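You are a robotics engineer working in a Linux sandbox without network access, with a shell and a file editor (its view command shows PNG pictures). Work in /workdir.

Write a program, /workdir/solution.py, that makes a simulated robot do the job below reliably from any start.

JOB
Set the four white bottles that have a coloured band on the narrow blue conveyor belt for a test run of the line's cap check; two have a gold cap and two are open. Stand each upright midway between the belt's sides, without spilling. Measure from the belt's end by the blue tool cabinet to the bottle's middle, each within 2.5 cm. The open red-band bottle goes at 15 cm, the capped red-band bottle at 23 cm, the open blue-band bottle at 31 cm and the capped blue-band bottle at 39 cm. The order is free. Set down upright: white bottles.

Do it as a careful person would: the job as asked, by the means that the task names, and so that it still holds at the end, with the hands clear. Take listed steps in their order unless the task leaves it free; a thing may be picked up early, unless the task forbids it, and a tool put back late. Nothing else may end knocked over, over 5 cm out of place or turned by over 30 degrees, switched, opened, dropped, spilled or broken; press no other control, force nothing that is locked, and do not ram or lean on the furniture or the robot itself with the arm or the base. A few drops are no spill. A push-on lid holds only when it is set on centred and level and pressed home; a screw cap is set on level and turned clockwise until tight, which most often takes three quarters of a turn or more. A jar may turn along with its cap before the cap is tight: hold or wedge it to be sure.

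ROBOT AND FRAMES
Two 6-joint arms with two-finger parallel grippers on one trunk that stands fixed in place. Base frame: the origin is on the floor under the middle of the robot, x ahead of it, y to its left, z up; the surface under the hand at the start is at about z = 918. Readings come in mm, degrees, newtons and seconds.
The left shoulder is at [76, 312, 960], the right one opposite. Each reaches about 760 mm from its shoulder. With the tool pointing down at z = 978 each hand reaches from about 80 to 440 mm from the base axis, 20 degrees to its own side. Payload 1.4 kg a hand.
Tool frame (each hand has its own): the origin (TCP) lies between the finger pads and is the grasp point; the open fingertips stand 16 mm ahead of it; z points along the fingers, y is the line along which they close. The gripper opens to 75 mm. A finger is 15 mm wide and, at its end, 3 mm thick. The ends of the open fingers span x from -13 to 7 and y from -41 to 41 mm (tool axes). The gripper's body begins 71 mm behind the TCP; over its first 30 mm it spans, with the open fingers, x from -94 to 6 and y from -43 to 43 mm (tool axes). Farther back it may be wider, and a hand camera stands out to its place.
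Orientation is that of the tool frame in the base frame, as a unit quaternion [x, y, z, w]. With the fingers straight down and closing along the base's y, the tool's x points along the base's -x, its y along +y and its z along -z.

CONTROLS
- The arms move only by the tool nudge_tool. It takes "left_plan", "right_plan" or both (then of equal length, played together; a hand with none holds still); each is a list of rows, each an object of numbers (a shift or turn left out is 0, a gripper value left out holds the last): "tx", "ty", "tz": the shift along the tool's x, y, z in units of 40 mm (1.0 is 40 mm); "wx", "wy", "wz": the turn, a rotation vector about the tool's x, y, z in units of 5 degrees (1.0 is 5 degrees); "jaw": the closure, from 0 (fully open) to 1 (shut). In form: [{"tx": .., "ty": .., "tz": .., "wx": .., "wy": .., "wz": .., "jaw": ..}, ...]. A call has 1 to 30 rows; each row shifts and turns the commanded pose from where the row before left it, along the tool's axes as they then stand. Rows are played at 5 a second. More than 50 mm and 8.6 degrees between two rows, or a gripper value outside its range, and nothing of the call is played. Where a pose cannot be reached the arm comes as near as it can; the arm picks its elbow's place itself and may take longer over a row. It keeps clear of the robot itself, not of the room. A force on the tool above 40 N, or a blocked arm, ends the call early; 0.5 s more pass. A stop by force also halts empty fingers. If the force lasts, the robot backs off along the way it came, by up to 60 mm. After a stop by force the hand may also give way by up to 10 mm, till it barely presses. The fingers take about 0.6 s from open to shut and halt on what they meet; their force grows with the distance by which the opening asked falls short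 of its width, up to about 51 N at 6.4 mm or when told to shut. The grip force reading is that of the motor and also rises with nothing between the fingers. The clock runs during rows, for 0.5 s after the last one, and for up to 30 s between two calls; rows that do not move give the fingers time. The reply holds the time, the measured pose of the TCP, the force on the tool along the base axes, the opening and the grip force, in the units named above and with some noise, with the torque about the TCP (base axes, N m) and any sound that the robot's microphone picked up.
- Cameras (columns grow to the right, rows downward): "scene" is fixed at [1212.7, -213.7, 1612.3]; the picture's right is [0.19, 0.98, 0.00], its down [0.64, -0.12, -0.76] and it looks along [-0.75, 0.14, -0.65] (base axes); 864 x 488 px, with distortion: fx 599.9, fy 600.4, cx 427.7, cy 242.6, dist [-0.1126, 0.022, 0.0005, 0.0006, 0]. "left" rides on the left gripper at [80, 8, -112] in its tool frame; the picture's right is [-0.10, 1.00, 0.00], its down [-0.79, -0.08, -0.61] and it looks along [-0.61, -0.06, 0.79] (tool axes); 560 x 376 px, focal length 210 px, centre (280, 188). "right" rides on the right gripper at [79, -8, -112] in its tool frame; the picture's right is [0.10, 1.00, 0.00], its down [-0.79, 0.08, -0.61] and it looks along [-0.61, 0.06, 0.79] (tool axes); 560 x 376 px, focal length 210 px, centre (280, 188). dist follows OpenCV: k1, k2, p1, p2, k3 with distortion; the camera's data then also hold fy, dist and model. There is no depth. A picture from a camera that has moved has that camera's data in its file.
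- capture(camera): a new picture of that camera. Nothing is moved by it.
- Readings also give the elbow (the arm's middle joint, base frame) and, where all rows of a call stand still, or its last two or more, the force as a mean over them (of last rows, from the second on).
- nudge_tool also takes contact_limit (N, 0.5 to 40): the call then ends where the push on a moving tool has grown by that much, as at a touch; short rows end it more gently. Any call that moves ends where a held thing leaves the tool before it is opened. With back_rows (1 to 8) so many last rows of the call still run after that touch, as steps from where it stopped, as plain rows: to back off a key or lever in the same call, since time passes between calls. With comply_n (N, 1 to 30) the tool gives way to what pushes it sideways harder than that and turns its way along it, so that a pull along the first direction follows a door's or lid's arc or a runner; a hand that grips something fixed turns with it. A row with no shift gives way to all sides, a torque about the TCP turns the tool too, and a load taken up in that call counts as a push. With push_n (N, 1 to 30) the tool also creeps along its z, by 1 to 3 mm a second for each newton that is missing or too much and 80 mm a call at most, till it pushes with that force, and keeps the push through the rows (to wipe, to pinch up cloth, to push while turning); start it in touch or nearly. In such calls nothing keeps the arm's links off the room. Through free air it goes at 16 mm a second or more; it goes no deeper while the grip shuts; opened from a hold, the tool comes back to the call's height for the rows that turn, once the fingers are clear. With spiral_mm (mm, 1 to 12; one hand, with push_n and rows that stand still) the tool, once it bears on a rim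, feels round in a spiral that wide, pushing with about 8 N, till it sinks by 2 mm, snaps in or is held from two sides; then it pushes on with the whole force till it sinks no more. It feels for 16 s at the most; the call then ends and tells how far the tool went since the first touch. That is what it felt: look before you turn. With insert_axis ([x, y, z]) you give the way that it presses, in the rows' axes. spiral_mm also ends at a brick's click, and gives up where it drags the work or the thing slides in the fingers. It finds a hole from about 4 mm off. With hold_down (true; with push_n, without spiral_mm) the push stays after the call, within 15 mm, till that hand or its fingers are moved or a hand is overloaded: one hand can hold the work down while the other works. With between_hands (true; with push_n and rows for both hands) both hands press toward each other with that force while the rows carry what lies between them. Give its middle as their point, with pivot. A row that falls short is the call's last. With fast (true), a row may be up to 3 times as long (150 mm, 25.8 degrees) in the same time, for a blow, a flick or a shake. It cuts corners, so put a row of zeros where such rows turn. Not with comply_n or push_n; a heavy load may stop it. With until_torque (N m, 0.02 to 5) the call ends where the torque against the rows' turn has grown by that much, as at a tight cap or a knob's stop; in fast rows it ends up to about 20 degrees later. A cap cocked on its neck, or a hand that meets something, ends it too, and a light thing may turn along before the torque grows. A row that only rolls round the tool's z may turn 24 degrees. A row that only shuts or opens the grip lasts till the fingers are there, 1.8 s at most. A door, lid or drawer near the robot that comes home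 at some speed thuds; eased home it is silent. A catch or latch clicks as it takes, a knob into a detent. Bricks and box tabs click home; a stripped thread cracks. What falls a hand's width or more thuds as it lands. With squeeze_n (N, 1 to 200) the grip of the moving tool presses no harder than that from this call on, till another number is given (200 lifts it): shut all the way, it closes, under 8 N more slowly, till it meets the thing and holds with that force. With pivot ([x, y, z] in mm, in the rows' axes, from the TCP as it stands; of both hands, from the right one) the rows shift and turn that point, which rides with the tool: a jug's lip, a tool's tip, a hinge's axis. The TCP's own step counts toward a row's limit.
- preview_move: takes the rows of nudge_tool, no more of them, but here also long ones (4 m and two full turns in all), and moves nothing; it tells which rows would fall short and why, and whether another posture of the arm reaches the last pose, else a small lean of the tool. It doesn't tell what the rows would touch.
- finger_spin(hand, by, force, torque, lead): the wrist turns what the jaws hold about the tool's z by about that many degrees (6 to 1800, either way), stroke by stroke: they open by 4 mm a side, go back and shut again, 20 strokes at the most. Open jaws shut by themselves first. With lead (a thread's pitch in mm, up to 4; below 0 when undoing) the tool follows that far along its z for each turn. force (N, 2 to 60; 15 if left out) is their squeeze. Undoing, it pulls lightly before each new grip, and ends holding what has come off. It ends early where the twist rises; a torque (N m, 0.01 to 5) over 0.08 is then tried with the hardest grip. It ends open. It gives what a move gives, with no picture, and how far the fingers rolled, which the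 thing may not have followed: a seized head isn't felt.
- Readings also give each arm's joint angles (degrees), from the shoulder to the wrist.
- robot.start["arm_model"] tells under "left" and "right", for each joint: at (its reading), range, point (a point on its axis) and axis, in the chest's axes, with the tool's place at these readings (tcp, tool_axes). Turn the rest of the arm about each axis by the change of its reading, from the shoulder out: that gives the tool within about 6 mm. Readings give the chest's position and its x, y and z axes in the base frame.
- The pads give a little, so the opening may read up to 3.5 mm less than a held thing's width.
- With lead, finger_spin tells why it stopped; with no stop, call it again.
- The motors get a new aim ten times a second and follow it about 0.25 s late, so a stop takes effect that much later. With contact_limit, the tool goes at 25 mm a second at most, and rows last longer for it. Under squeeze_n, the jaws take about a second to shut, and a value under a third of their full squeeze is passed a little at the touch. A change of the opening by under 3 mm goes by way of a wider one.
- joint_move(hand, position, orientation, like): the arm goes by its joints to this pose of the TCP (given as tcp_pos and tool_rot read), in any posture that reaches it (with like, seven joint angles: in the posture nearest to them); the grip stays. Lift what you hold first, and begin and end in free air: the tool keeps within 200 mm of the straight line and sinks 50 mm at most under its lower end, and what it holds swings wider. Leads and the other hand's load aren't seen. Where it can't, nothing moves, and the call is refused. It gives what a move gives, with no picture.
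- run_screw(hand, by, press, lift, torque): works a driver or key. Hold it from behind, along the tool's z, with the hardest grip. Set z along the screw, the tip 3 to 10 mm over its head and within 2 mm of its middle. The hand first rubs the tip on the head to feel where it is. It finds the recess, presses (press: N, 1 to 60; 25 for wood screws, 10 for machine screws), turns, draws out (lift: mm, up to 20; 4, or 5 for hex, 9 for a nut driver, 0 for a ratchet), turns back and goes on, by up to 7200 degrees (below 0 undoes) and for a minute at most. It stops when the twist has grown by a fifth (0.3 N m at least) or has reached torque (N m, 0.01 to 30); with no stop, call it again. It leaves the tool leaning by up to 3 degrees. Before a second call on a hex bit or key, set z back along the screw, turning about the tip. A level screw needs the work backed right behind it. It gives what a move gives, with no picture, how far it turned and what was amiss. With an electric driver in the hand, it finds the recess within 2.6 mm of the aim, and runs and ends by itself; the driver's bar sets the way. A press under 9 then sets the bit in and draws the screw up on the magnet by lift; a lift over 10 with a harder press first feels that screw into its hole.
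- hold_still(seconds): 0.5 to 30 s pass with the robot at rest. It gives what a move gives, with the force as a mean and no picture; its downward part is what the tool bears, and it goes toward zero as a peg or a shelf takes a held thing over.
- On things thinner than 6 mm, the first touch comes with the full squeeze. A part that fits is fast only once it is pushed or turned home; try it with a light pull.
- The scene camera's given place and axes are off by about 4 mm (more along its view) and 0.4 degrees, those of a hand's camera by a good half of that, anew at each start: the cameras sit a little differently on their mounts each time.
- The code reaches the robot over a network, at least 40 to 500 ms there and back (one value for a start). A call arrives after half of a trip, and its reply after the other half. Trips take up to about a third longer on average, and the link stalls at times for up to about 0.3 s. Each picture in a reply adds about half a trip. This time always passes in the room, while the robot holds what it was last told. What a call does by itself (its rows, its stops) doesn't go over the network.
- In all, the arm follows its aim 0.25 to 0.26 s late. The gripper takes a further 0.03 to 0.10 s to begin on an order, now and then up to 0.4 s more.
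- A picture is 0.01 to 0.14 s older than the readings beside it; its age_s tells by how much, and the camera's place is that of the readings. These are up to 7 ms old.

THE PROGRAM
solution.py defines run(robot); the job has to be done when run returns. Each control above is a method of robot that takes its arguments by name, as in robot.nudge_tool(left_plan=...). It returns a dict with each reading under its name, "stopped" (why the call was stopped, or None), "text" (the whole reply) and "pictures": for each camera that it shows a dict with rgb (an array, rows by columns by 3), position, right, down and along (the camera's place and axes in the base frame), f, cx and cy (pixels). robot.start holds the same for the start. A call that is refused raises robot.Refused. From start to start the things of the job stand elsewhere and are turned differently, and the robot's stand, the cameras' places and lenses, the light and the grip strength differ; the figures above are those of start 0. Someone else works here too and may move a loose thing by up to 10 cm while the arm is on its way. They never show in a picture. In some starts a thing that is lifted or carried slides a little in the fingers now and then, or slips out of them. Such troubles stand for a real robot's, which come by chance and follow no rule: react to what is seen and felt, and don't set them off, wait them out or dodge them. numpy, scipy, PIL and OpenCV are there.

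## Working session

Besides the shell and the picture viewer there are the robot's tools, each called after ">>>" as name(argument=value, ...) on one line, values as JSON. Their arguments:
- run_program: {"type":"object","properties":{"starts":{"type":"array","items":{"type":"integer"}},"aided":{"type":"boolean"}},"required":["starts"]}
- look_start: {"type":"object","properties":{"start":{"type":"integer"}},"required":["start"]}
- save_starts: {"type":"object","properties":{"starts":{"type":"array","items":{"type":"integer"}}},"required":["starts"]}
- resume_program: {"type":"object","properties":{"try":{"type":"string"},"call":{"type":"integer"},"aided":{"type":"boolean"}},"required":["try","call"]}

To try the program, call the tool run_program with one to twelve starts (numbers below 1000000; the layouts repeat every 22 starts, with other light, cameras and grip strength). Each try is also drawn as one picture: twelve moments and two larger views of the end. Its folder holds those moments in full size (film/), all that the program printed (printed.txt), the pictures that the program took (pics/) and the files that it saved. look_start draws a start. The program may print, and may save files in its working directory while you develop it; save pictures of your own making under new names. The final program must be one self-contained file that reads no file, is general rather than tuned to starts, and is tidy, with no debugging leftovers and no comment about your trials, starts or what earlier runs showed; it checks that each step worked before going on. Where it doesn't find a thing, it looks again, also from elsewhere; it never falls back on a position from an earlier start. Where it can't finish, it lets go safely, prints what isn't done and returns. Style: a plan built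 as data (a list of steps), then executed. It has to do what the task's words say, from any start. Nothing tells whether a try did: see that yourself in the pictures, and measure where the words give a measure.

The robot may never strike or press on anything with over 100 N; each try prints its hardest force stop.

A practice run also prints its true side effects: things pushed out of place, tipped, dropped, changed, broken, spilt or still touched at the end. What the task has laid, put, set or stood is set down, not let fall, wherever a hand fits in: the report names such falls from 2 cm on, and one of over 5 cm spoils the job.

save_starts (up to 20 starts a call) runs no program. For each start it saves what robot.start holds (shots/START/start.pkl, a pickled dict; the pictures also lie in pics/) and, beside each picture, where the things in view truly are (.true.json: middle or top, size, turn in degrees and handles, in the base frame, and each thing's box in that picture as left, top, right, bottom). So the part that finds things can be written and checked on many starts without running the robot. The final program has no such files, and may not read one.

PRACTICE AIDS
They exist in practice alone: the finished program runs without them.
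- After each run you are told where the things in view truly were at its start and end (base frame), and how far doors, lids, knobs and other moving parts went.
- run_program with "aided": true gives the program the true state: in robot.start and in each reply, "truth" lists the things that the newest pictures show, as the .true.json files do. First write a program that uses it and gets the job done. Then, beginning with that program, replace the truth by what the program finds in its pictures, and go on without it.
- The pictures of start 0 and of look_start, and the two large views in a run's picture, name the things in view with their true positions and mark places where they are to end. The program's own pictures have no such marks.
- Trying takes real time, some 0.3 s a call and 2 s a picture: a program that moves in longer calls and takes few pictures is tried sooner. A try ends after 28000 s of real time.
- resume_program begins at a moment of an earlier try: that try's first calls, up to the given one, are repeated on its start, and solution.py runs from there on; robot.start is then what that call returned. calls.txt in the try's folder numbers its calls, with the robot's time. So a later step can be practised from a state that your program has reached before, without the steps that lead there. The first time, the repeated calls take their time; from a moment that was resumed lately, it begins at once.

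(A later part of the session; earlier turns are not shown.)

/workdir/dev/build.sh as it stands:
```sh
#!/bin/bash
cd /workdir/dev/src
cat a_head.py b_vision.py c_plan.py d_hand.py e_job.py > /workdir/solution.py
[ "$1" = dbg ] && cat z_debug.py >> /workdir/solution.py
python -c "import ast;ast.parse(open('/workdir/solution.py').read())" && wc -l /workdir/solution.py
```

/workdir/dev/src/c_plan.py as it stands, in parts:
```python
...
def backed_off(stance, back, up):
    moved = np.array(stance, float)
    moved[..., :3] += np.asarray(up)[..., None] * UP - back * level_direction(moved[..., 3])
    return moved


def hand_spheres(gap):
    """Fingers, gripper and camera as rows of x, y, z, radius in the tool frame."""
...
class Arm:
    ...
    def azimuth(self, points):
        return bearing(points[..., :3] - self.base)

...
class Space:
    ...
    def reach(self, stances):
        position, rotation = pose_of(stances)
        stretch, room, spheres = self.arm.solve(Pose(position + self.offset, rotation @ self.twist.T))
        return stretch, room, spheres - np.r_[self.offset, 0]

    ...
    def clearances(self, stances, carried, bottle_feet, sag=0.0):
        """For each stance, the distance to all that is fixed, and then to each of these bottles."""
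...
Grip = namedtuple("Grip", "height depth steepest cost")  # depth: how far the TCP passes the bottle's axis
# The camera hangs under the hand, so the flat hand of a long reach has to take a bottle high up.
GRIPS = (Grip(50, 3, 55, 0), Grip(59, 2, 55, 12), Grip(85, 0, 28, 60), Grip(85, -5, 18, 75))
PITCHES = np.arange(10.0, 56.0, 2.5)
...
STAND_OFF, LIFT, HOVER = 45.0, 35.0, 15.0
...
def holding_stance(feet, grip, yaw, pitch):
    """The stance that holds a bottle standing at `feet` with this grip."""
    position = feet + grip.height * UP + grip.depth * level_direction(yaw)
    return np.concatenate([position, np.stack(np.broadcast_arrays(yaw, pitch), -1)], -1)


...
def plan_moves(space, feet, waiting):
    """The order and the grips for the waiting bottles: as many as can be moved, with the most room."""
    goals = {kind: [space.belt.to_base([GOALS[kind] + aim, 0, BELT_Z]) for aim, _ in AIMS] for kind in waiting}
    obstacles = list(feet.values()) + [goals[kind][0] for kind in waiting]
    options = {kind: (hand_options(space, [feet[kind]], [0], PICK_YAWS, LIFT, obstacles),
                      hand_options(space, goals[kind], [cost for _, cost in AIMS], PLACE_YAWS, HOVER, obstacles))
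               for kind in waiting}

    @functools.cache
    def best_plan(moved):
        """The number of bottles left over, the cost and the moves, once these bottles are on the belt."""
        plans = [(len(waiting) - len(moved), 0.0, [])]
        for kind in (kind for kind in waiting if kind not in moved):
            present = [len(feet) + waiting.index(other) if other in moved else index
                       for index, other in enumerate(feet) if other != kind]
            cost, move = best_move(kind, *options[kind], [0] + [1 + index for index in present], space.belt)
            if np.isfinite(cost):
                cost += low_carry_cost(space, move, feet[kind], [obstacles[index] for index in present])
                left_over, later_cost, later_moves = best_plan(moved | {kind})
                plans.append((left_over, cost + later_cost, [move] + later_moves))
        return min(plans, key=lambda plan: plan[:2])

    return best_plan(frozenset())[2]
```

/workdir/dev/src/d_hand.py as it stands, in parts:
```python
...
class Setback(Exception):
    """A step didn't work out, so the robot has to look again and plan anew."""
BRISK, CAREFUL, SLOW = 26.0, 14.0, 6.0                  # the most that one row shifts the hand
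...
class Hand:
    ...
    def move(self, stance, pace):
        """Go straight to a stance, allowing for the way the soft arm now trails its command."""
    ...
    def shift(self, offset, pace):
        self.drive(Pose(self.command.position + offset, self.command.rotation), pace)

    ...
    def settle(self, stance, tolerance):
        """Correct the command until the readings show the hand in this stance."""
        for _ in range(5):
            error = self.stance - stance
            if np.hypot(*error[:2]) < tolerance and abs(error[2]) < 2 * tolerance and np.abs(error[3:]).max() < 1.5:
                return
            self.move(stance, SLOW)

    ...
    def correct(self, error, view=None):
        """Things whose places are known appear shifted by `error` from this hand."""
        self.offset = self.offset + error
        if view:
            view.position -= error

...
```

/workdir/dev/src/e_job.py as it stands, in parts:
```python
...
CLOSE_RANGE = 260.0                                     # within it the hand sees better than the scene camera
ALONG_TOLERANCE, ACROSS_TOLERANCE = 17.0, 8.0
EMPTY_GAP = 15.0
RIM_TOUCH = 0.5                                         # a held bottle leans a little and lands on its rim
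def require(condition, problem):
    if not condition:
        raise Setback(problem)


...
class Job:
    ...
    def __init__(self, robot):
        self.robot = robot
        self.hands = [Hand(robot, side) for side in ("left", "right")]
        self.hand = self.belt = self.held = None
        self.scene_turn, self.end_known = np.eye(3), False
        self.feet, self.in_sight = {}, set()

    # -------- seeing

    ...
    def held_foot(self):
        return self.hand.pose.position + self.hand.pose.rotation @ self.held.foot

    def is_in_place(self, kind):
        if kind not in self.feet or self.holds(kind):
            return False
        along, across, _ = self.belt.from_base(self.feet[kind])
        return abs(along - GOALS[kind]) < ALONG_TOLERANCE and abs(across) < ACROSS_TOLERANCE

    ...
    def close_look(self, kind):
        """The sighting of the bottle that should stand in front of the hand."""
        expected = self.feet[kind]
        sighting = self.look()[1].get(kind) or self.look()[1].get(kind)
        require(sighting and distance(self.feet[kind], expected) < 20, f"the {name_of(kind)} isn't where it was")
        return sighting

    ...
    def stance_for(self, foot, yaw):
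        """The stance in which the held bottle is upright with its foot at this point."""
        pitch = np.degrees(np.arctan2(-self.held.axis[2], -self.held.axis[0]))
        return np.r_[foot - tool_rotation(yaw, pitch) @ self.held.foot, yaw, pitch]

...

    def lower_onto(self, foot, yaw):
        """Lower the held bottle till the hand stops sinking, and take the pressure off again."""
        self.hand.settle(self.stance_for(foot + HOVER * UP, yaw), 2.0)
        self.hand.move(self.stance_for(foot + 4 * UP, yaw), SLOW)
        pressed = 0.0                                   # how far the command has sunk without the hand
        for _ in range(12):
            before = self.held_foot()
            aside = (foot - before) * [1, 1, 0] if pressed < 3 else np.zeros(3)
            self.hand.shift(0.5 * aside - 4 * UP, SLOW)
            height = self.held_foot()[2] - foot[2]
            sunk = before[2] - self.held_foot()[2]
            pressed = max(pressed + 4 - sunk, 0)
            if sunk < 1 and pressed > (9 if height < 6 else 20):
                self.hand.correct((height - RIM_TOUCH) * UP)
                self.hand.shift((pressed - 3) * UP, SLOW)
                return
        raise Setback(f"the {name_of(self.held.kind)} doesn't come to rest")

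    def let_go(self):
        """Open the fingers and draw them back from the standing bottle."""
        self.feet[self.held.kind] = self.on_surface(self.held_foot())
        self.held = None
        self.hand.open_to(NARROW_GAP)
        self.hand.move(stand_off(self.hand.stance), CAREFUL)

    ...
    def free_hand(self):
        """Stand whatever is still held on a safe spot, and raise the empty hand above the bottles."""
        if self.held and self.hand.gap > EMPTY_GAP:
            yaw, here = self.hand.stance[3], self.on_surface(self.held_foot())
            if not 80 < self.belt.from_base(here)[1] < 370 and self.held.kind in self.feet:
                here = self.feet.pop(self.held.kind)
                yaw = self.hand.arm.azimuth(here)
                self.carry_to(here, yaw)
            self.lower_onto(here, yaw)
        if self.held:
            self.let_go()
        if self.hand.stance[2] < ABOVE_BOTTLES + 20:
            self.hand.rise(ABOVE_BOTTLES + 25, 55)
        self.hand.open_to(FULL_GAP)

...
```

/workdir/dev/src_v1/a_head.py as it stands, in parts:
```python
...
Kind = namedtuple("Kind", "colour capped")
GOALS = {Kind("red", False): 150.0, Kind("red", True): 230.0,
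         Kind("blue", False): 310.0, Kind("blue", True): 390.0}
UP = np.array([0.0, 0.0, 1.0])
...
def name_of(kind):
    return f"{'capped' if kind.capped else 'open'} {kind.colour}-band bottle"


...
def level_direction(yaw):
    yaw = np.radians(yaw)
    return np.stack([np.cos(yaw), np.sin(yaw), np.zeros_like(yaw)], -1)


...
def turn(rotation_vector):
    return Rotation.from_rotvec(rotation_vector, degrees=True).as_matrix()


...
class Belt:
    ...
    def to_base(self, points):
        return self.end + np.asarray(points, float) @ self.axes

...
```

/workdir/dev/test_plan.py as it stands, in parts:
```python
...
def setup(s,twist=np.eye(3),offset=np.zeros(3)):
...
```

```bash
cd /workdir; cat > dev/t7.py <<'E'
import sys;sys.path.insert(0,'/workdir/dev')
from test_plan import *
for off,tw in(((0,0,0),(0,0,0)),((9.3,5,-9.4),(-.8,-3,1.1)),((10,6,-8),(-1.3,-2,1.7))):
    d,belt,side,sp,feet,st=setup(19,turn(np.array(tw,float)),np.array(off,float));print(off,tw)
    for h,dep in((85,-5),(87,-5),(87,-9)):
        out=[]
        for p in(5,7.5,10,12.5):
            f=belt.to_base([161,0,920]);s=holding_stance(f,Grip(h,dep,0,0),sp.arm.azimuth(f),np.array(p))
            f2=feet[Kind('red',False)];s2=holding_stance(f2,Grip(h,dep,0,0),sp.arm.azimuth(f2),np.array(p))
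            out.append('p%.1f str %.0f/%.0f clr %.0f pick %.0f'%(p,sp.reach(s)[0],sp.reach(backed_off(s,0,15))[0],sp.clearances(s,hand_spheres(56),[]).min(),sp.clearances(s2,hand_spheres(56),[]).min()))
        print('  ',h,dep,' | '.join(out))
E
python dev/t7.py; grep -h "^view" runs/00[6-9]*/trace.txt | head -0; for r in runs/00[6-9]*; do grep -m2 "^view" $r/trace.txt | tail -1 | sed "s|^|$r |"; done
```

```text
(0, 0, 0) (0, 0, 0)
   85 -5 p5.0 str 482/486 clr 2 pick -0 | p7.5 str 487/491 clr 7 pick 5 | p10.0 str 493/497 clr 13 pick 11 | p12.5 str 500/504 clr 19 pick 17
   87 -5 p5.0 str 482/486 clr 4 pick 2 | p7.5 str 488/492 clr 9 pick 7 | p10.0 str 494/498 clr 15 pick 13 | p12.5 str 500/505 clr 21 pick 19
   87 -9 p5.0 str 479/482 clr 4 pick 2 | p7.5 str 484/488 clr 9 pick 7 | p10.0 str 490/494 clr 15 pick 13 | p12.5 str 496/501 clr 21 pick 19
(9.3, 5, -9.4) (-0.8, -3, 1.1)
   85 -5 p5.0 str 496/500 clr 2 pick -0 | p7.5 str 502/506 clr 7 pick 5 | p10.0 str 509/513 clr 13 pick 11 | p12.5 str 516/520 clr 19 pick 17
   87 -5 p5.0 str 497/501 clr 4 pick 2 | p7.5 str 503/507 clr 9 pick 7 | p10.0 str 509/513 clr 15 pick 13 | p12.5 str 516/521 clr 21 pick 19
   87 -9 p5.0 str 493/497 clr 4 pick 2 | p7.5 str 499/503 clr 9 pick 7 | p10.0 str 505/510 clr 15 pick 13 | p12.5 str 512/517 clr 21 pick 19
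(10, 6, -8) (-1.3, -2, 1.7)
   85 -5 p5.0 str 496/499 clr 2 pick -0 | p7.5 str 501/505 clr 7 pick 5 | p10.0 str 507/512 clr 13 pick 11 | p12.5 str 514/518 clr 19 pick 17
   87 -5 p5.0 str 496/500 clr 4 pick 2 | p7.5 str 502/506 clr 9 pick 7 | p10.0 str 508/512 clr 15 pick 13 | p12.5 str 515/519 clr 21 pick 19
   87 -9 p5.0 str 492/496 clr 4 pick 2 | p7.5 str 498/502 clr 9 pick 7 | p10.0 str 504/508 clr 15 pick 13 | p12.5 str 511/515 clr 21 pick 19
runs/006_start0 view #13 twist [ 0.7 -0.9  3. ] herr -0.1
runs/007_start1 view #13 twist [-1.8 -2.5 -0.9] herr -4.0
runs/007_start19 view #13 twist [-0.5 -2.7  1.1] herr -5.5
runs/007_start2 view #13 twist [0.8 0.1 1.9] herr 0.9
runs/007_start3 view #13 twist [1.8 2.5 0.8] herr 4.0
runs/007_start4 view #12 twist [-0.3  0.4  2.1] herr 1.2
runs/007_start6 view #13 twist [ 0.6  2.1 -1.7] herr 1.8
runs/008_start13 view #12 twist [1.8 3.8 2. ] herr 4.6
runs/008_start19 view #13 twist [-0.6 -2.6  1.2] herr -5.6
runs/008_start3 view #12 twist [1.8 2.6 0.6] herr 3.8
runs/008_start4 view #12 twist [-0.3  0.4  2. ] herr 1.3
runs/008_start5 view #12 twist [ 1.1  3.1 -2.5] herr -0.1
runs/008_start8 view #12 twist [ 1.3 -0.5  0.2] herr -2.5
runs/009_start19 view #13 twist [ 0.4 -2.6  0.2] offset [ 7.1  4.7 -9.1]
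runs/009_start29 view #14 twist [-0.2  0.3 -1.4] offset [ 1.6 -8.6  0.2]
runs/009_start3 view #13 twist [1.9 2.4 0.7] offset [2.4 2.5 7.1]
runs/009_start5 view #12 twist [ 1.2  2.9 -2.4] offset [ 2.7 -6.1 -0. ]
```

```bash
cd /workdir; grep -B3 -A2 "REACH" runs/009_start19/trace.txt runs/009_start3/trace.txt | cut -d/ -f3- | cut -c1-200; python - <<'E'
p='dev/src/c_plan.py';s=open(p).read()
s=s.replace("Grip(85, -5, 18, 75))","Grip(85, -5, 18, 75),\n         Grip(86, -9, 13, 130))")
s=s.replace("PLACE_YAWS, HOVER, obstacles))","PLACE_YAWS, 0, obstacles))")
open(p,'w').write(s)
p='dev/src/e_job.py';s=open(p).read()
s=s.replace("ALONG_TOLERANCE, ACROSS_TOLERANCE = 17.0, 8.0","ALONG_RANGE, ACROSS_TOLERANCE = (-12.0, 18.0), 8.0")
s=s.replace("return abs(along - GOALS[kind]) < ALONG_TOLERANCE and abs(across) < ACROSS_TOLERANCE","return ALONG_RANGE[0] < along - GOALS[kind] < ALONG_RANGE[1] and abs(across) < ACROSS_TOLERANCE")
old=s[s.index("    def lower_onto("):s.index("    def let_go(")]
new='''    def lower_onto(self, foot, yaw):
        """Lower the held bottle till the hand stops sinking, and take the pressure off again."""
        aim = foot - self.creep * level_direction(self.hand.arm.azimuth(foot))
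        self.hand.settle(self.stance_for(aim + HOVER * UP, yaw), 2.0)
        self.hand.move(self.stance_for(aim + 4 * UP, yaw), SLOW)
        pressed = 0.0                                   # how far the command has sunk without the hand
        for _ in range(12):
            before = self.held_foot()
            self.hand.shift((aim - before) * [0.5, 0.5, 0] - 4 * UP, SLOW)
            height, sunk = self.held_foot()[2] - foot[2], before[2] - self.held_foot()[2]
            pressed = max(pressed + 4 - sunk, 0)
            if sunk < 1 and pressed > np.interp(height, [2, 10], [7, 20]):
                self.hand.correct((height - RIM_TOUCH) * UP)
                self.hand.shift((pressed - 3) * UP, SLOW)
                crept = (self.held_foot() - aim) @ level_direction(self.hand.arm.azimuth(foot))
                self.creep = np.clip((self.creep + 2 * crept) / 3, 0, 7)
                return
        raise Setback(f"the {name_of(self.held.kind)} doesn't come to rest")

'''
s=s.replace(old,new)
s=s.replace("        self.feet, self.in_sight = {}, set()\n","        self.feet, self.in_sight = {}, set()\n        self.creep = 2.0                                # the arm stretches as it is relieved of its weight\n")
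s=s.replace('''        self.let_go()
        self.close_look(move.kind)
''','''        self.let_go()
        self.close_look(move.kind)
        require(self.is_in_place(move.kind), f"the {name_of(move.kind)} stands off its place")
''')
open(p,'w').write(s)
E
dev/build.sh dbg
```

```text
trace.txt-  fit_belt 1.6 [730.2 151. ] -89.65
trace.txt-correct [0.  1.6 0. ]
trace.txt-== release
trace.txt:  REACH 201 ['row 1 (row 1: the arm is stretched; short by 0.0 mm and 3.0 degrees)']
trace.txt-drive #202 t339.8 at [ 308.1   39.6 1042.2] [ 0.7 17.4] lag [-0.3 -4.7 15.4] [-0.5  0.7 -0.3] gap 56.0
trace.txt-view #204 twist [-1.  -2.1  1.9] offset [ 8.8  4.4 -8.4]
--
trace.txt-  end 0.4 True [678.9  -1.7]
trace.txt-standing_bottles S ro [169.  239.4 918. ] q0.7 g0.0 d0.1 e[-1.  -0.6  0.3] | rc [203.2 306.8 918. ] q0.7 g1.0 d0.1 e[-0.8 -0.2  0.3] | bo [402.1 109.4 918. ] q0.7 g0.0 d0.1 e[-0.9 -0.6  0.3]
trace.txt-== free_hand
trace.txt:  REACH 3 ['row 16 (row 16: joint 4 at its end (1 is at the shoulder); short by 4.0 mm and 2.0 degrees)']
trace.txt-drive #3 t5.8 at [ 533.3  505.8 1076.2] [-1.2 59.3] lag [0. 0. 0.] [0. 0. 0.] gap 75.1
trace.txt-== find_bottles
trace.txt:  REACH 5 ['row 3 (row 3: joint 4 at its end (1 is at the shoulder); short by 12.0 mm and 1.0 degrees)']
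trace.txt-drive #5 t8.6 at [ 492.1  492.2 1086.3] [ 0.3 57.8] lag [0. 0. 0.] [0. 0. 0.] gap 75.1
trace.txt-drive #6 t11.2 at [ 371.9  457.8 1114.8] [ 3.3 56.7] lag [-3.4 -0.3 -1.3] [-0.3  0.2 -0.1] gap 75.1
1313 /workdir/solution.py
```

>>> run_program(starts=[19,29,7,9,10,11,12,14], aided=true)

```text
start 19: the program ran to its end; ended at 468 s after 275 calls; force stops 0; side effects: none; picture: runs/010_start19/film.png
truly, at the start (base frame, mm): sample bottle middle [484.0, -311.0, 964.0], turned -133.0 degrees; belt's tail end top [730.0, -140.0, 920.0], turned -180.0 degrees; sample bottle middle [431.0, -221.0, 964.0], turned -126.0 degrees; reject bottle middle [381.0, -154.0, 964.0], turned -106.0 degrees; reject bottle middle [479.0, 15.0, 964.0], turned 108.0 degrees; gold cap middle [431.0, -221.0, 1007.0], turned -126.0 degrees; inspection lamp switch middle [550.0, -412.0, 951.0], turned to 0.0 degrees (shut 0.0, open 90.0); gold cap middle [381.0, -154.0, 1007.0], turned -106.0 degrees; tester hood middle [513.0, -770.0, 1046.0], turned to -0.0 degrees (shut 0.0, open 95.0)
truly, at the end (base frame, mm): sample bottle middle [729.0, -153.0, 966.0], turned -111.0 degrees; belt's tail end top [730.0, -140.0, 920.0], turned -180.0 degrees; sample bottle middle [729.0, -238.0, 966.0], turned 179.0 degrees; reject bottle middle [730.0, -76.0, 966.0], turned -111.0 degrees; reject bottle middle [730.0, -6.0, 966.0], turned 94.0 degrees; inspection lamp switch middle [550.0, -412.0, 951.0], turned to 0.0 degrees (shut 0.0, open 90.0)
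truly, parts that move: inspection lamp switch turns from 0 (shut) to 90 (open) degrees: 0 at the start, 0 to 0 on the way, 0 at the end; tester hood turns from 0 (shut) to 95 (open) degrees: -0 at the start, -0 to -0 on the way, -0 at the end; stop gate turns from 0 (shut) to 90 (open) degrees: 0 at the start, 0 to 0 on the way, 0 at the end; main switch turns from 0 (shut) to 90 (open) degrees: 90 at the start, 90 to 90 on the way, 90 at the end; direction switch turns from 0 (shut) to 90 (open) degrees: 0 at the start, 0 to 0 on the way, 0 at the end; emergency stop slides from 0 (shut) to 8 (open) mm: 0 at the start, 0 to 0 on the way, 0 at the end; carton belt switch turns from 0 (shut) to 90 (open) degrees: 0 at the start, 0 to 0 on the way, 0 at the end; counter reset button slides from 0 (shut) to 4 (open) mm: -0 at the start, -0 to -0 on the way, -0 at the end
Done: the open red-band bottle at 15 cm.
Done: the capped red-band bottle at 23 cm.
Done: the open blue-band bottle at 31 cm.
Done: the capped blue-band bottle at 39 cm.
calls 275 cpu 73

start 29: the program ran to its end; ended at 433 s after 240 calls; force stops 0; side effects: none; picture: runs/010_start29/film.png
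truly, at the start (base frame, mm): sample bottle middle [530.0, -359.0, 964.0], turned -20.0 degrees; belt's tail end top [680.0, -240.0, 920.0], turned -180.0 degrees; sample bottle middle [429.0, -251.0, 964.0], turned -169.0 degrees; reject bottle middle [325.0, -199.0, 964.0], turned 168.0 degrees; reject bottle middle [488.0, -107.0, 964.0], turned 38.0 degrees; gold cap middle [429.0, -251.0, 1007.0], turned -169.0 degrees; stop gate middle [622.0, -406.0, 981.0], turned to 0.0 degrees (shut 0.0, open 90.0); gold cap middle [325.0, -199.0, 1007.0], turned 168.0 degrees; inspection lamp switch middle [500.0, -512.0, 951.0], turned to 0.0 degrees (shut 0.0, open 90.0); direction switch middle [805.0, -285.0, 986.0], turned to 0.0 degrees (shut 0.0, open 90.0); speed dial middle [805.0, -375.0, 986.0], turned to 45.0 degrees (shut 0.0, open 90.0); microfibre cloth middle [549.0, 549.0, 893.0]; main switch middle [805.0, -10.0, 985.0], turned to 90.0 degrees (shut 0.0, open 90.0); stop button middle [893.0, -320.0, 982.0], slid to -0.0 (shut 0.0, open 4.0); jog button middle [893.0, -255.0, 982.0], slid to -0.0 (shut 0.0, open 4.0); start button middle [893.0, -385.0, 982.0], slid to -0.0 (shut 0.0, open 4.0)
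truly, at the end (base frame, mm): sample bottle middle [680.0, -254.0, 966.0], turned -15.0 degrees; belt's tail end top [680.0, -240.0, 920.0], turned -180.0 degrees; sample bottle middle [678.0, -339.0, 966.0], turned 119.0 degrees; reject bottle middle [678.0, -174.0, 966.0], turned 149.0 degrees; reject bottle middle [679.0, -96.0, 966.0], turned 71.0 degrees; microfibre cloth middle [549.0, 549.0, 893.0]; main switch middle [805.0, -10.0, 985.0], turned to 90.0 degrees (shut 0.0, open 90.0); inspection lamp switch middle [500.0, -512.0, 951.0], turned to 0.0 degrees (shut 0.0, open 90.0); gold cap middle [678.0, -174.0, 1009.0], turned 149.0 degrees; stop gate middle [622.0, -406.0, 981.0], turned to 0.0 degrees (shut 0.0, open 90.0)
truly, parts that move: stop gate turns from 0 (shut) to 90 (open) degrees: 0 at the start, 0 to 0 on the way, 0 at the end; inspection lamp switch turns from 0 (shut) to 90 (open) degrees: 0 at the start, 0 to 0 on the way, 0 at the end; direction switch turns from 0 (shut) to 90 (open) degrees: 0 at the start, 0 to 0 on the way, 0 at the end; speed dial turns from 0 (shut) to 90 (open) degrees: 45 at the start, 45 to 45 on the way, 45 at the end; main switch turns from 0 (shut) to 90 (open) degrees: 90 at the start, 90 to 90 on the way, 90 at the end; stop button slides from 0 (shut) to 4 (open) mm: -0 at the start, -0 to -0 on the way, -0 at the end; jog button slides from 0 (shut) to 4 (open) mm: -0 at the start, -0 to -0 on the way, -0 at the end; start button slides from 0 (shut) to 4 (open) mm: -0 at the start, -0 to -0 on the way, -0 at the end
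Done: the open red-band bottle at 15 cm.
Done: the capped red-band bottle at 23 cm.
Done: the open blue-band bottle at 31 cm.
Done: the capped blue-band bottle at 39 cm.
calls 240 cpu 75

start 7: the program ran to its end; ended at 368 s after 247 calls; force stops 0; side effects: none; picture: runs/010_start7/film.png
truly, at the start (base frame, mm): sample bottle middle [530.0, -359.0, 964.0], turned -20.0 degrees; belt's tail end top [680.0, -240.0, 920.0], turned -180.0 degrees; sample bottle middle [429.0, -251.0, 964.0], turned -169.0 degrees; reject bottle middle [325.0, -199.0, 964.0], turned 168.0 degrees; reject bottle middle [488.0, -107.0, 964.0], turned 38.0 degrees; gold cap middle [429.0, -251.0, 1007.0], turned -169.0 degrees; stop gate middle [622.0, -406.0, 981.0], turned to 0.0 degrees (shut 0.0, open 90.0); gold cap middle [325.0, -199.0, 1007.0], turned 168.0 degrees; inspection lamp switch middle [500.0, -512.0, 951.0], turned to 0.0 degrees (shut 0.0, open 90.0); direction switch middle [805.0, -285.0, 986.0], turned to 0.0 degrees (shut 0.0, open 90.0); speed dial middle [805.0, -375.0, 986.0], turned to 45.0 degrees (shut 0.0, open 90.0); microfibre cloth middle [549.0, 549.0, 893.0]; stop button middle [893.0, -320.0, 982.0], slid to -0.0 (shut 0.0, open 4.0); jog button middle [893.0, -255.0, 982.0], slid to -0.0 (shut 0.0, open 4.0); start button middle [893.0, -385.0, 982.0], slid to -0.0 (shut 0.0, open 4.0); counter reset button middle [893.0, -190.0, 982.0], slid to -0.0 (shut 0.0, open 4.0)
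truly, at the end (base frame, mm): sample bottle middle [683.0, -258.0, 966.0], turned -15.0 degrees; belt's tail end top [680.0, -240.0, 920.0], turned -180.0 degrees; sample bottle middle [677.0, -342.0, 966.0], turned 118.0 degrees; reject bottle middle [678.0, -180.0, 966.0], turned 161.0 degrees; reject bottle middle [677.0, -101.0, 966.0], turned 64.0 degrees; microfibre cloth middle [549.0, 549.0, 893.0]; inspection lamp switch middle [500.0, -512.0, 951.0], turned to 0.0 degrees (shut 0.0, open 90.0); stop gate middle [622.0, -406.0, 981.0], turned to 0.0 degrees (shut 0.0, open 90.0)
truly, parts that move: stop gate turns from 0 (shut) to 90 (open) degrees: 0 at the start, 0 to 0 on the way, 0 at the end; inspection lamp switch turns from 0 (shut) to 90 (open) degrees: 0 at the start, 0 to 0 on the way, 0 at the end; direction switch turns from 0 (shut) to 90 (open) degrees: 0 at the start, 0 to 0 on the way, 0 at the end; speed dial turns from 0 (shut) to 90 (open) degrees: 45 at the start, 45 to 45 on the way, 45 at the end; stop button slides from 0 (shut) to 4 (open) mm: -0 at the start, -0 to -0 on the way, -0 at the end; jog button slides from 0 (shut) to 4 (open) mm: -0 at the start, -0 to -0 on the way, -0 at the end; start button slides from 0 (shut) to 4 (open) mm: -0 at the start, -0 to -0 on the way, -0 at the end; counter reset button slides from 0 (shut) to 4 (open) mm: -0 at the start, -0 to -0 on the way, -0 at the end
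Done: the open red-band bottle at 15 cm.
Done: the capped red-band bottle at 23 cm.
Done: the open blue-band bottle at 31 cm.
Done: the capped blue-band bottle at 39 cm.
calls 247 cpu 62

start 9: the program ran to its end; ended at 403 s after 233 calls; force stops 0; side effects: none; picture: runs/010_start9/film.png
truly, at the start (base frame, mm): sample bottle middle [537.0, -296.0, 964.0], turned 34.0 degrees; belt's tail end top [680.0, -190.0, 920.0], turned -180.0 degrees; sample bottle middle [397.0, -209.0, 964.0], turned -31.0 degrees; reject bottle middle [426.0, -93.0, 964.0], turned -133.0 degrees; reject bottle middle [463.0, 65.0, 964.0], turned -73.0 degrees; gold cap middle [397.0, -209.0, 1007.0], turned -31.0 degrees; stop gate middle [622.0, -356.0, 981.0], turned to 0.0 degrees (shut 0.0, open 90.0); inspection lamp switch middle [500.0, -462.0, 951.0], turned to 0.0 degrees (shut 0.0, open 90.0); gold cap middle [426.0, -93.0, 1007.0], turned -133.0 degrees; speed dial middle [805.0, -325.0, 986.0], turned to 45.0 degrees (shut 0.0, open 90.0); direction switch middle [805.0, -235.0, 986.0], turned to 0.0 degrees (shut 0.0, open 90.0); white carton middle [790.0, -530.0, 938.0], turned 177.0 degrees; stop button middle [893.0, -270.0, 982.0], slid to -0.0 (shut 0.0, open 4.0); start button middle [893.0, -335.0, 982.0], slid to -0.0 (shut 0.0, open 4.0); jog button middle [893.0, -205.0, 982.0], slid to -0.0 (shut 0.0, open 4.0); microfibre cloth middle [549.0, 599.0, 893.0]
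truly, at the end (base frame, mm): sample bottle middle [682.0, -205.0, 966.0], turned 36.0 degrees; belt's tail end top [680.0, -190.0, 920.0], turned -180.0 degrees; sample bottle middle [676.0, -288.0, 966.0], turned -67.0 degrees; reject bottle middle [680.0, -127.0, 966.0], turned -147.0 degrees; reject bottle middle [677.0, -48.0, 966.0], turned -108.0 degrees; inspection lamp switch middle [500.0, -462.0, 951.0], turned to 0.0 degrees (shut 0.0, open 90.0); microfibre cloth middle [549.0, 599.0, 893.0]; stop gate middle [622.0, -356.0, 981.0], turned to 0.0 degrees (shut 0.0, open 90.0)
truly, parts that move: stop gate turns from 0 (shut) to 90 (open) degrees: 0 at the start, 0 to 0 on the way, 0 at the end; inspection lamp switch turns from 0 (shut) to 90 (open) degrees: 0 at the start, 0 to 0 on the way, 0 at the end; speed dial turns from 0 (shut) to 90 (open) degrees: 45 at the start, 45 to 45 on the way, 45 at the end; direction switch turns from 0 (shut) to 90 (open) degrees: 0 at the start, 0 to 0 on the way, 0 at the end; stop button slides from 0 (shut) to 4 (open) mm: -0 at the start, -0 to -0 on the way, -0 at the end; start button slides from 0 (shut) to 4 (open) mm: -0 at the start, -0 to -0 on the way, -0 at the end; jog button slides from 0 (shut) to 4 (open) mm: -0 at the start, -0 to -0 on the way, -0 at the end; main switch turns from 0 (shut) to 90 (open) degrees: 90 at the start, 90 to 90 on the way, 90 at the end
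Done: the open red-band bottle at 15 cm.
Done: the capped red-band bottle at 23 cm.
Done: the open blue-band bottle at 31 cm.
Done: the capped blue-band bottle at 39 cm.
calls 233 cpu 62

start 10: the program ran to its end; ended at 330 s after 232 calls; force stops 0; side effects: none; picture: runs/010_start10/film.png
truly, at the start (base frame, mm): sample bottle middle [565.0, -284.0, 964.0], turned 116.0 degrees; belt's tail end top [680.0, -240.0, 920.0], turned -180.0 degrees; sample bottle middle [368.0, -264.0, 964.0], turned 18.0 degrees; reject bottle middle [321.0, -125.0, 964.0], turned -162.0 degrees; reject bottle middle [435.0, -48.0, 964.0], turned 43.0 degrees; gold cap middle [368.0, -264.0, 1007.0], turned 18.0 degrees; stop gate middle [622.0, -406.0, 981.0], turned to 0.0 degrees (shut 0.0, open 90.0); inspection lamp switch middle [500.0, -512.0, 951.0], turned to 0.0 degrees (shut 0.0, open 90.0); gold cap middle [321.0, -125.0, 1007.0], turned -162.0 degrees; direction switch middle [805.0, -285.0, 986.0], turned to 0.0 degrees (shut 0.0, open 90.0); speed dial middle [805.0, -375.0, 986.0], turned to 45.0 degrees (shut 0.0, open 90.0); microfibre cloth middle [549.0, 549.0, 893.0]; stop button middle [893.0, -320.0, 982.0], slid to -0.0 (shut 0.0, open 4.0); jog button middle [893.0, -255.0, 982.0], slid to -0.0 (shut 0.0, open 4.0); start button middle [893.0, -385.0, 982.0], slid to -0.0 (shut 0.0, open 4.0); white carton middle [790.0, -580.0, 938.0], turned 177.0 degrees
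truly, at the end (base frame, mm): sample bottle middle [679.0, -259.0, 966.0], turned 116.0 degrees; belt's tail end top [680.0, -240.0, 920.0], turned -180.0 degrees; sample bottle middle [679.0, -343.0, 966.0], turned -4.0 degrees; reject bottle middle [676.0, -183.0, 966.0], turned 176.0 degrees; reject bottle middle [683.0, -101.0, 966.0], turned -7.0 degrees; microfibre cloth middle [549.0, 549.0, 893.0]; inspection lamp switch middle [500.0, -512.0, 951.0], turned to 0.0 degrees (shut 0.0, open 90.0); stop gate middle [622.0, -406.0, 981.0], turned to 0.0 degrees (shut 0.0, open 90.0)
truly, parts that move: stop gate turns from 0 (shut) to 90 (open) degrees: 0 at the start, 0 to 0 on the way, 0 at the end; inspection lamp switch turns from 0 (shut) to 90 (open) degrees: 0 at the start, 0 to 0 on the way, 0 at the end; direction switch turns from 0 (shut) to 90 (open) degrees: 0 at the start, 0 to 0 on the way, 0 at the end; speed dial turns from 0 (shut) to 90 (open) degrees: 45 at the start, 45 to 45 on the way, 45 at the end; stop button slides from 0 (shut) to 4 (open) mm: -0 at the start, -0 to -0 on the way, -0 at the end; jog button slides from 0 (shut) to 4 (open) mm: -0 at the start, -0 to -0 on the way, -0 at the end; start button slides from 0 (shut) to 4 (open) mm: -0 at the start, -0 to -0 on the way, -0 at the end; counter reset button slides from 0 (shut) to 4 (open) mm: -0 at the start, -0 to -0 on the way, -0 at the end
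Done: the open red-band bottle at 15 cm.
Done: the capped red-band bottle at 23 cm.
Done: the open blue-band bottle at 31 cm.
Done: the capped blue-band bottle at 39 cm.
calls 232 cpu 68

start 11: the program ran to its end; ended at 393 s after 241 calls; force stops 0; side effects: none; picture: runs/010_start11/film.png
truly, at the start (base frame, mm): sample bottle middle [443.0, 108.0, 964.0], turned 92.0 degrees; belt's tail end top [680.0, 210.0, 920.0], turned -180.0 degrees; sample bottle middle [320.0, 222.0, 964.0], turned 129.0 degrees; reject bottle middle [384.0, 244.0, 964.0], turned 162.0 degrees; reject bottle middle [422.0, 468.0, 964.0], turned 159.0 degrees; gold cap middle [320.0, 222.0, 1007.0], turned 129.0 degrees; gold cap middle [384.0, 244.0, 1007.0], turned 162.0 degrees; tester hood middle [463.0, -420.0, 1046.0], turned to -0.0 degrees (shut 0.0, open 95.0); sample rack middle [370.0, -625.0, 933.0], turned -180.0 degrees; test button middle [575.0, -367.0, 977.0], slid to -0.0 (shut 0.0, open 4.0); lab beaker middle [550.0, -615.0, 965.0], turned -180.0 degrees; stop gate middle [622.0, 44.0, 981.0], turned to 0.0 degrees (shut 0.0, open 90.0); inspection lamp switch middle [500.0, -62.0, 951.0], turned to 0.0 degrees (shut 0.0, open 90.0); white bottle middle [677.0, -452.0, 966.0], turned 103.0 degrees; check scale middle [480.0, -820.0, 927.0], turned 90.0 degrees
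truly, at the end (base frame, mm): sample bottle middle [677.0, 194.0, 966.0], turned 98.0 degrees; belt's tail end top [680.0, 210.0, 920.0], turned -180.0 degrees; sample bottle middle [676.0, 114.0, 966.0], turned 93.0 degrees; reject bottle middle [682.0, 273.0, 966.0], turned 153.0 degrees; reject bottle middle [678.0, 347.0, 966.0], turned 109.0 degrees; tester hood middle [463.0, -420.0, 1046.0], turned to -0.0 degrees (shut 0.0, open 95.0); sample rack middle [370.0, -625.0, 933.0], turned -180.0 degrees; test button middle [575.0, -367.0, 977.0], slid to -0.0 (shut 0.0, open 4.0); lab beaker middle [550.0, -615.0, 965.0], turned -180.0 degrees; check scale middle [480.0, -820.0, 927.0], turned 90.0 degrees
truly, parts that move: tester hood turns from 0 (shut) to 95 (open) degrees: -0 at the start, -0 to -0 on the way, -0 at the end; test button slides from 0 (shut) to 4 (open) mm: -0 at the start, -0 to -0 on the way, -0 at the end; stop gate turns from 0 (shut) to 90 (open) degrees: 0 at the start, 0 to 0 on the way, 0 at the end; inspection lamp switch turns from 0 (shut) to 90 (open) degrees: 0 at the start, 0 to 0 on the way, 0 at the end; direction switch turns from 0 (shut) to 90 (open) degrees: 0 at the start, 0 to 0 on the way, 0 at the end; speed dial turns from 0 (shut) to 90 (open) degrees: 45 at the start, 45 to 45 on the way, 45 at the end; stop button slides from 0 (shut) to 4 (open) mm: -0 at the start, -0 to -0 on the way, -0 at the end; start button slides from 0 (shut) to 4 (open) mm: -0 at the start, -0 to -0 on the way, -0 at the end
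Done: the open red-band bottle at 15 cm.
Done: the capped red-band bottle at 23 cm.
Done: the open blue-band bottle at 31 cm.
Done: the capped blue-band bottle at 39 cm.
calls 241 cpu 73

start 12: the program ran to its end; ended at 337 s after 233 calls; force stops 0; side effects: none; picture: runs/010_start12/film.png
truly, at the start (base frame, mm): sample bottle middle [491.0, -459.0, 964.0], turned -158.0 degrees; belt's tail end top [680.0, -290.0, 920.0], turned -180.0 degrees; sample bottle middle [420.0, -283.0, 964.0], turned -159.0 degrees; reject bottle middle [318.0, -176.0, 964.0], turned -29.0 degrees; reject bottle middle [498.0, -130.0, 964.0], turned -119.0 degrees; gold cap middle [420.0, -283.0, 1007.0], turned -159.0 degrees; stop gate middle [622.0, -456.0, 981.0], turned to 0.0 degrees (shut 0.0, open 90.0); gold cap middle [318.0, -176.0, 1007.0], turned -29.0 degrees; inspection lamp switch middle [500.0, -562.0, 951.0], turned to 0.0 degrees (shut 0.0, open 90.0); direction switch middle [805.0, -335.0, 986.0], turned to 0.0 degrees (shut 0.0, open 90.0); speed dial middle [805.0, -425.0, 986.0], turned to 45.0 degrees (shut 0.0, open 90.0); microfibre cloth middle [549.0, 499.0, 893.0]; main switch middle [805.0, -60.0, 985.0], turned to 90.0 degrees (shut 0.0, open 90.0); jog button middle [893.0, -305.0, 982.0], slid to -0.0 (shut 0.0, open 4.0); counter reset button middle [893.0, -240.0, 982.0], slid to -0.0 (shut 0.0, open 4.0); stop button middle [893.0, -370.0, 982.0], slid to -0.0 (shut 0.0, open 4.0)
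truly, at the end (base frame, mm): sample bottle middle [681.0, -305.0, 966.0], turned -161.0 degrees; belt's tail end top [680.0, -290.0, 920.0], turned -180.0 degrees; sample bottle middle [683.0, -389.0, 966.0], turned 169.0 degrees; reject bottle middle [679.0, -229.0, 966.0], turned -43.0 degrees; reject bottle middle [678.0, -148.0, 966.0], turned -134.0 degrees; microfibre cloth middle [549.0, 499.0, 893.0]; inspection lamp switch middle [500.0, -562.0, 951.0], turned to 0.0 degrees (shut 0.0, open 90.0); stop gate middle [622.0, -456.0, 981.0], turned to 0.0 degrees (shut 0.0, open 90.0); gold cap middle [679.0, -229.0, 1009.0], turned -43.0 degrees
truly, parts that move: stop gate turns from 0 (shut) to 90 (open) degrees: 0 at the start, 0 to 0 on the way, 0 at the end; inspection lamp switch turns from 0 (shut) to 90 (open) degrees: 0 at the start, 0 to 0 on the way, 0 at the end; direction switch turns from 0 (shut) to 90 (open) degrees: 0 at the start, 0 to 0 on the way, 0 at the end; speed dial turns from 0 (shut) to 90 (open) degrees: 45 at the start, 45 to 45 on the way, 45 at the end; main switch turns from 0 (shut) to 90 (open) degrees: 90 at the start, 90 to 90 on the way, 90 at the end; jog button slides from 0 (shut) to 4 (open) mm: -0 at the start, -0 to -0 on the way, -0 at the end; counter reset button slides from 0 (shut) to 4 (open) mm: -0 at the start, -0 to -0 on the way, -0 at the end; stop button slides from 0 (shut) to 4 (open) mm: -0 at the start, -0 to -0 on the way, -0 at the end
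Done: the open red-band bottle at 15 cm.
Done: the capped red-band bottle at 23 cm.
Done: the open blue-band bottle at 31 cm.
Done: the capped blue-band bottle at 39 cm.
calls 233 cpu 69

start 14: the program ran to its end; ended at 391 s after 276 calls; force stops 0; side effects: none; picture: runs/010_start14/film.png
truly, at the start (base frame, mm): sample bottle middle [410.0, -369.0, 964.0], turned -140.0 degrees; belt's tail end top [680.0, -190.0, 920.0], turned -180.0 degrees; sample bottle middle [385.0, -267.0, 964.0], turned 133.0 degrees; reject bottle middle [327.0, -172.0, 964.0], turned 57.0 degrees; reject bottle middle [454.0, -65.0, 964.0], turned -71.0 degrees; gold cap middle [385.0, -267.0, 1007.0], turned 133.0 degrees; stop gate middle [622.0, -356.0, 981.0], turned to 0.0 degrees (shut 0.0, open 90.0); inspection lamp switch middle [500.0, -462.0, 951.0], turned to 0.0 degrees (shut 0.0, open 90.0); gold cap middle [327.0, -172.0, 1007.0], turned 57.0 degrees; speed dial middle [805.0, -325.0, 986.0], turned to 45.0 degrees (shut 0.0, open 90.0); direction switch middle [805.0, -235.0, 986.0], turned to 0.0 degrees (shut 0.0, open 90.0); microfibre cloth middle [549.0, 599.0, 893.0]; white carton middle [790.0, -530.0, 938.0], turned 177.0 degrees; start button middle [893.0, -335.0, 982.0], slid to -0.0 (shut 0.0, open 4.0); stop button middle [893.0, -270.0, 982.0], slid to -0.0 (shut 0.0, open 4.0); jog button middle [893.0, -205.0, 982.0], slid to -0.0 (shut 0.0, open 4.0)
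truly, at the end (base frame, mm): sample bottle middle [680.0, -208.0, 966.0], turned -98.0 degrees; belt's tail end top [680.0, -190.0, 920.0], turned -180.0 degrees; sample bottle middle [681.0, -292.0, 966.0], turned 98.0 degrees; reject bottle middle [680.0, -129.0, 966.0], turned 52.0 degrees; reject bottle middle [682.0, -48.0, 966.0], turned -60.0 degrees; microfibre cloth middle [549.0, 599.0, 893.0]; inspection lamp switch middle [500.0, -462.0, 951.0], turned to 0.0 degrees (shut 0.0, open 90.0)
truly, parts that move: stop gate turns from 0 (shut) to 90 (open) degrees: 0 at the start, 0 to 0 on the way, 0 at the end; inspection lamp switch turns from 0 (shut) to 90 (open) degrees: 0 at the start, 0 to 0 on the way, 0 at the end; speed dial turns from 0 (shut) to 90 (open) degrees: 45 at the start, 45 to 45 on the way, 45 at the end; direction switch turns from 0 (shut) to 90 (open) degrees: 0 at the start, 0 to 0 on the way, 0 at the end; start button slides from 0 (shut) to 4 (open) mm: -0 at the start, -0 to -0 on the way, -0 at the end; stop button slides from 0 (shut) to 4 (open) mm: -0 at the start, -0 to -0 on the way, -0 at the end; jog button slides from 0 (shut) to 4 (open) mm: -0 at the start, -0 to -0 on the way, -0 at the end; main switch turns from 0 (shut) to 90 (open) degrees: 90 at the start, 90 to 90 on the way, 90 at the end
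Done: the open red-band bottle at 15 cm.
Done: the capped red-band bottle at 23 cm.
Done: the open blue-band bottle at 31 cm.
Done: the capped blue-band bottle at 39 cm.
calls 276 cpu 67
```

```bash
cd /workdir; ls; ls dev dev/src; wc -l dev/src/*; cat dev/build.sh
```

```text
dev
pics
runs
shots
solution.py
start0
dev:
build.sh
common.py
eval_det.py
eval_place.py
eval_scene.py
kin0.py
manh.py
overlay.py
p1.py
p2.py
probe_lib.py
replay.py
res.py
sheet.py
sheet_a.png
sheet_b.png
sheet_c.png
sheet_d.png
showlog.py
showlog2.py
src
src_v1
t2.py
t3.py
t4.py
t5.py
t6.py
t7.py
tab.py
test_plan.py
test_scene.py
v.png

dev/src:
a_head.py
b_vision.py
c_plan.py
d_hand.py
e_job.py
z_debug.py
   78 dev/src/a_head.py
  323 dev/src/b_vision.py
  298 dev/src/c_plan.py
  125 dev/src/d_hand.py
  417 dev/src/e_job.py
   72 dev/src/z_debug.py
 1313 total
#!/bin/bash
cd /workdir/dev/src
cat a_head.py b_vision.py c_plan.py d_hand.py e_job.py > /workdir/solution.py
[ "$1" = dbg ] && cat z_debug.py >> /workdir/solution.py
python -c "import ast;ast.parse(open('/workdir/solution.py').read())" && wc -l /workdir/solution.py
```

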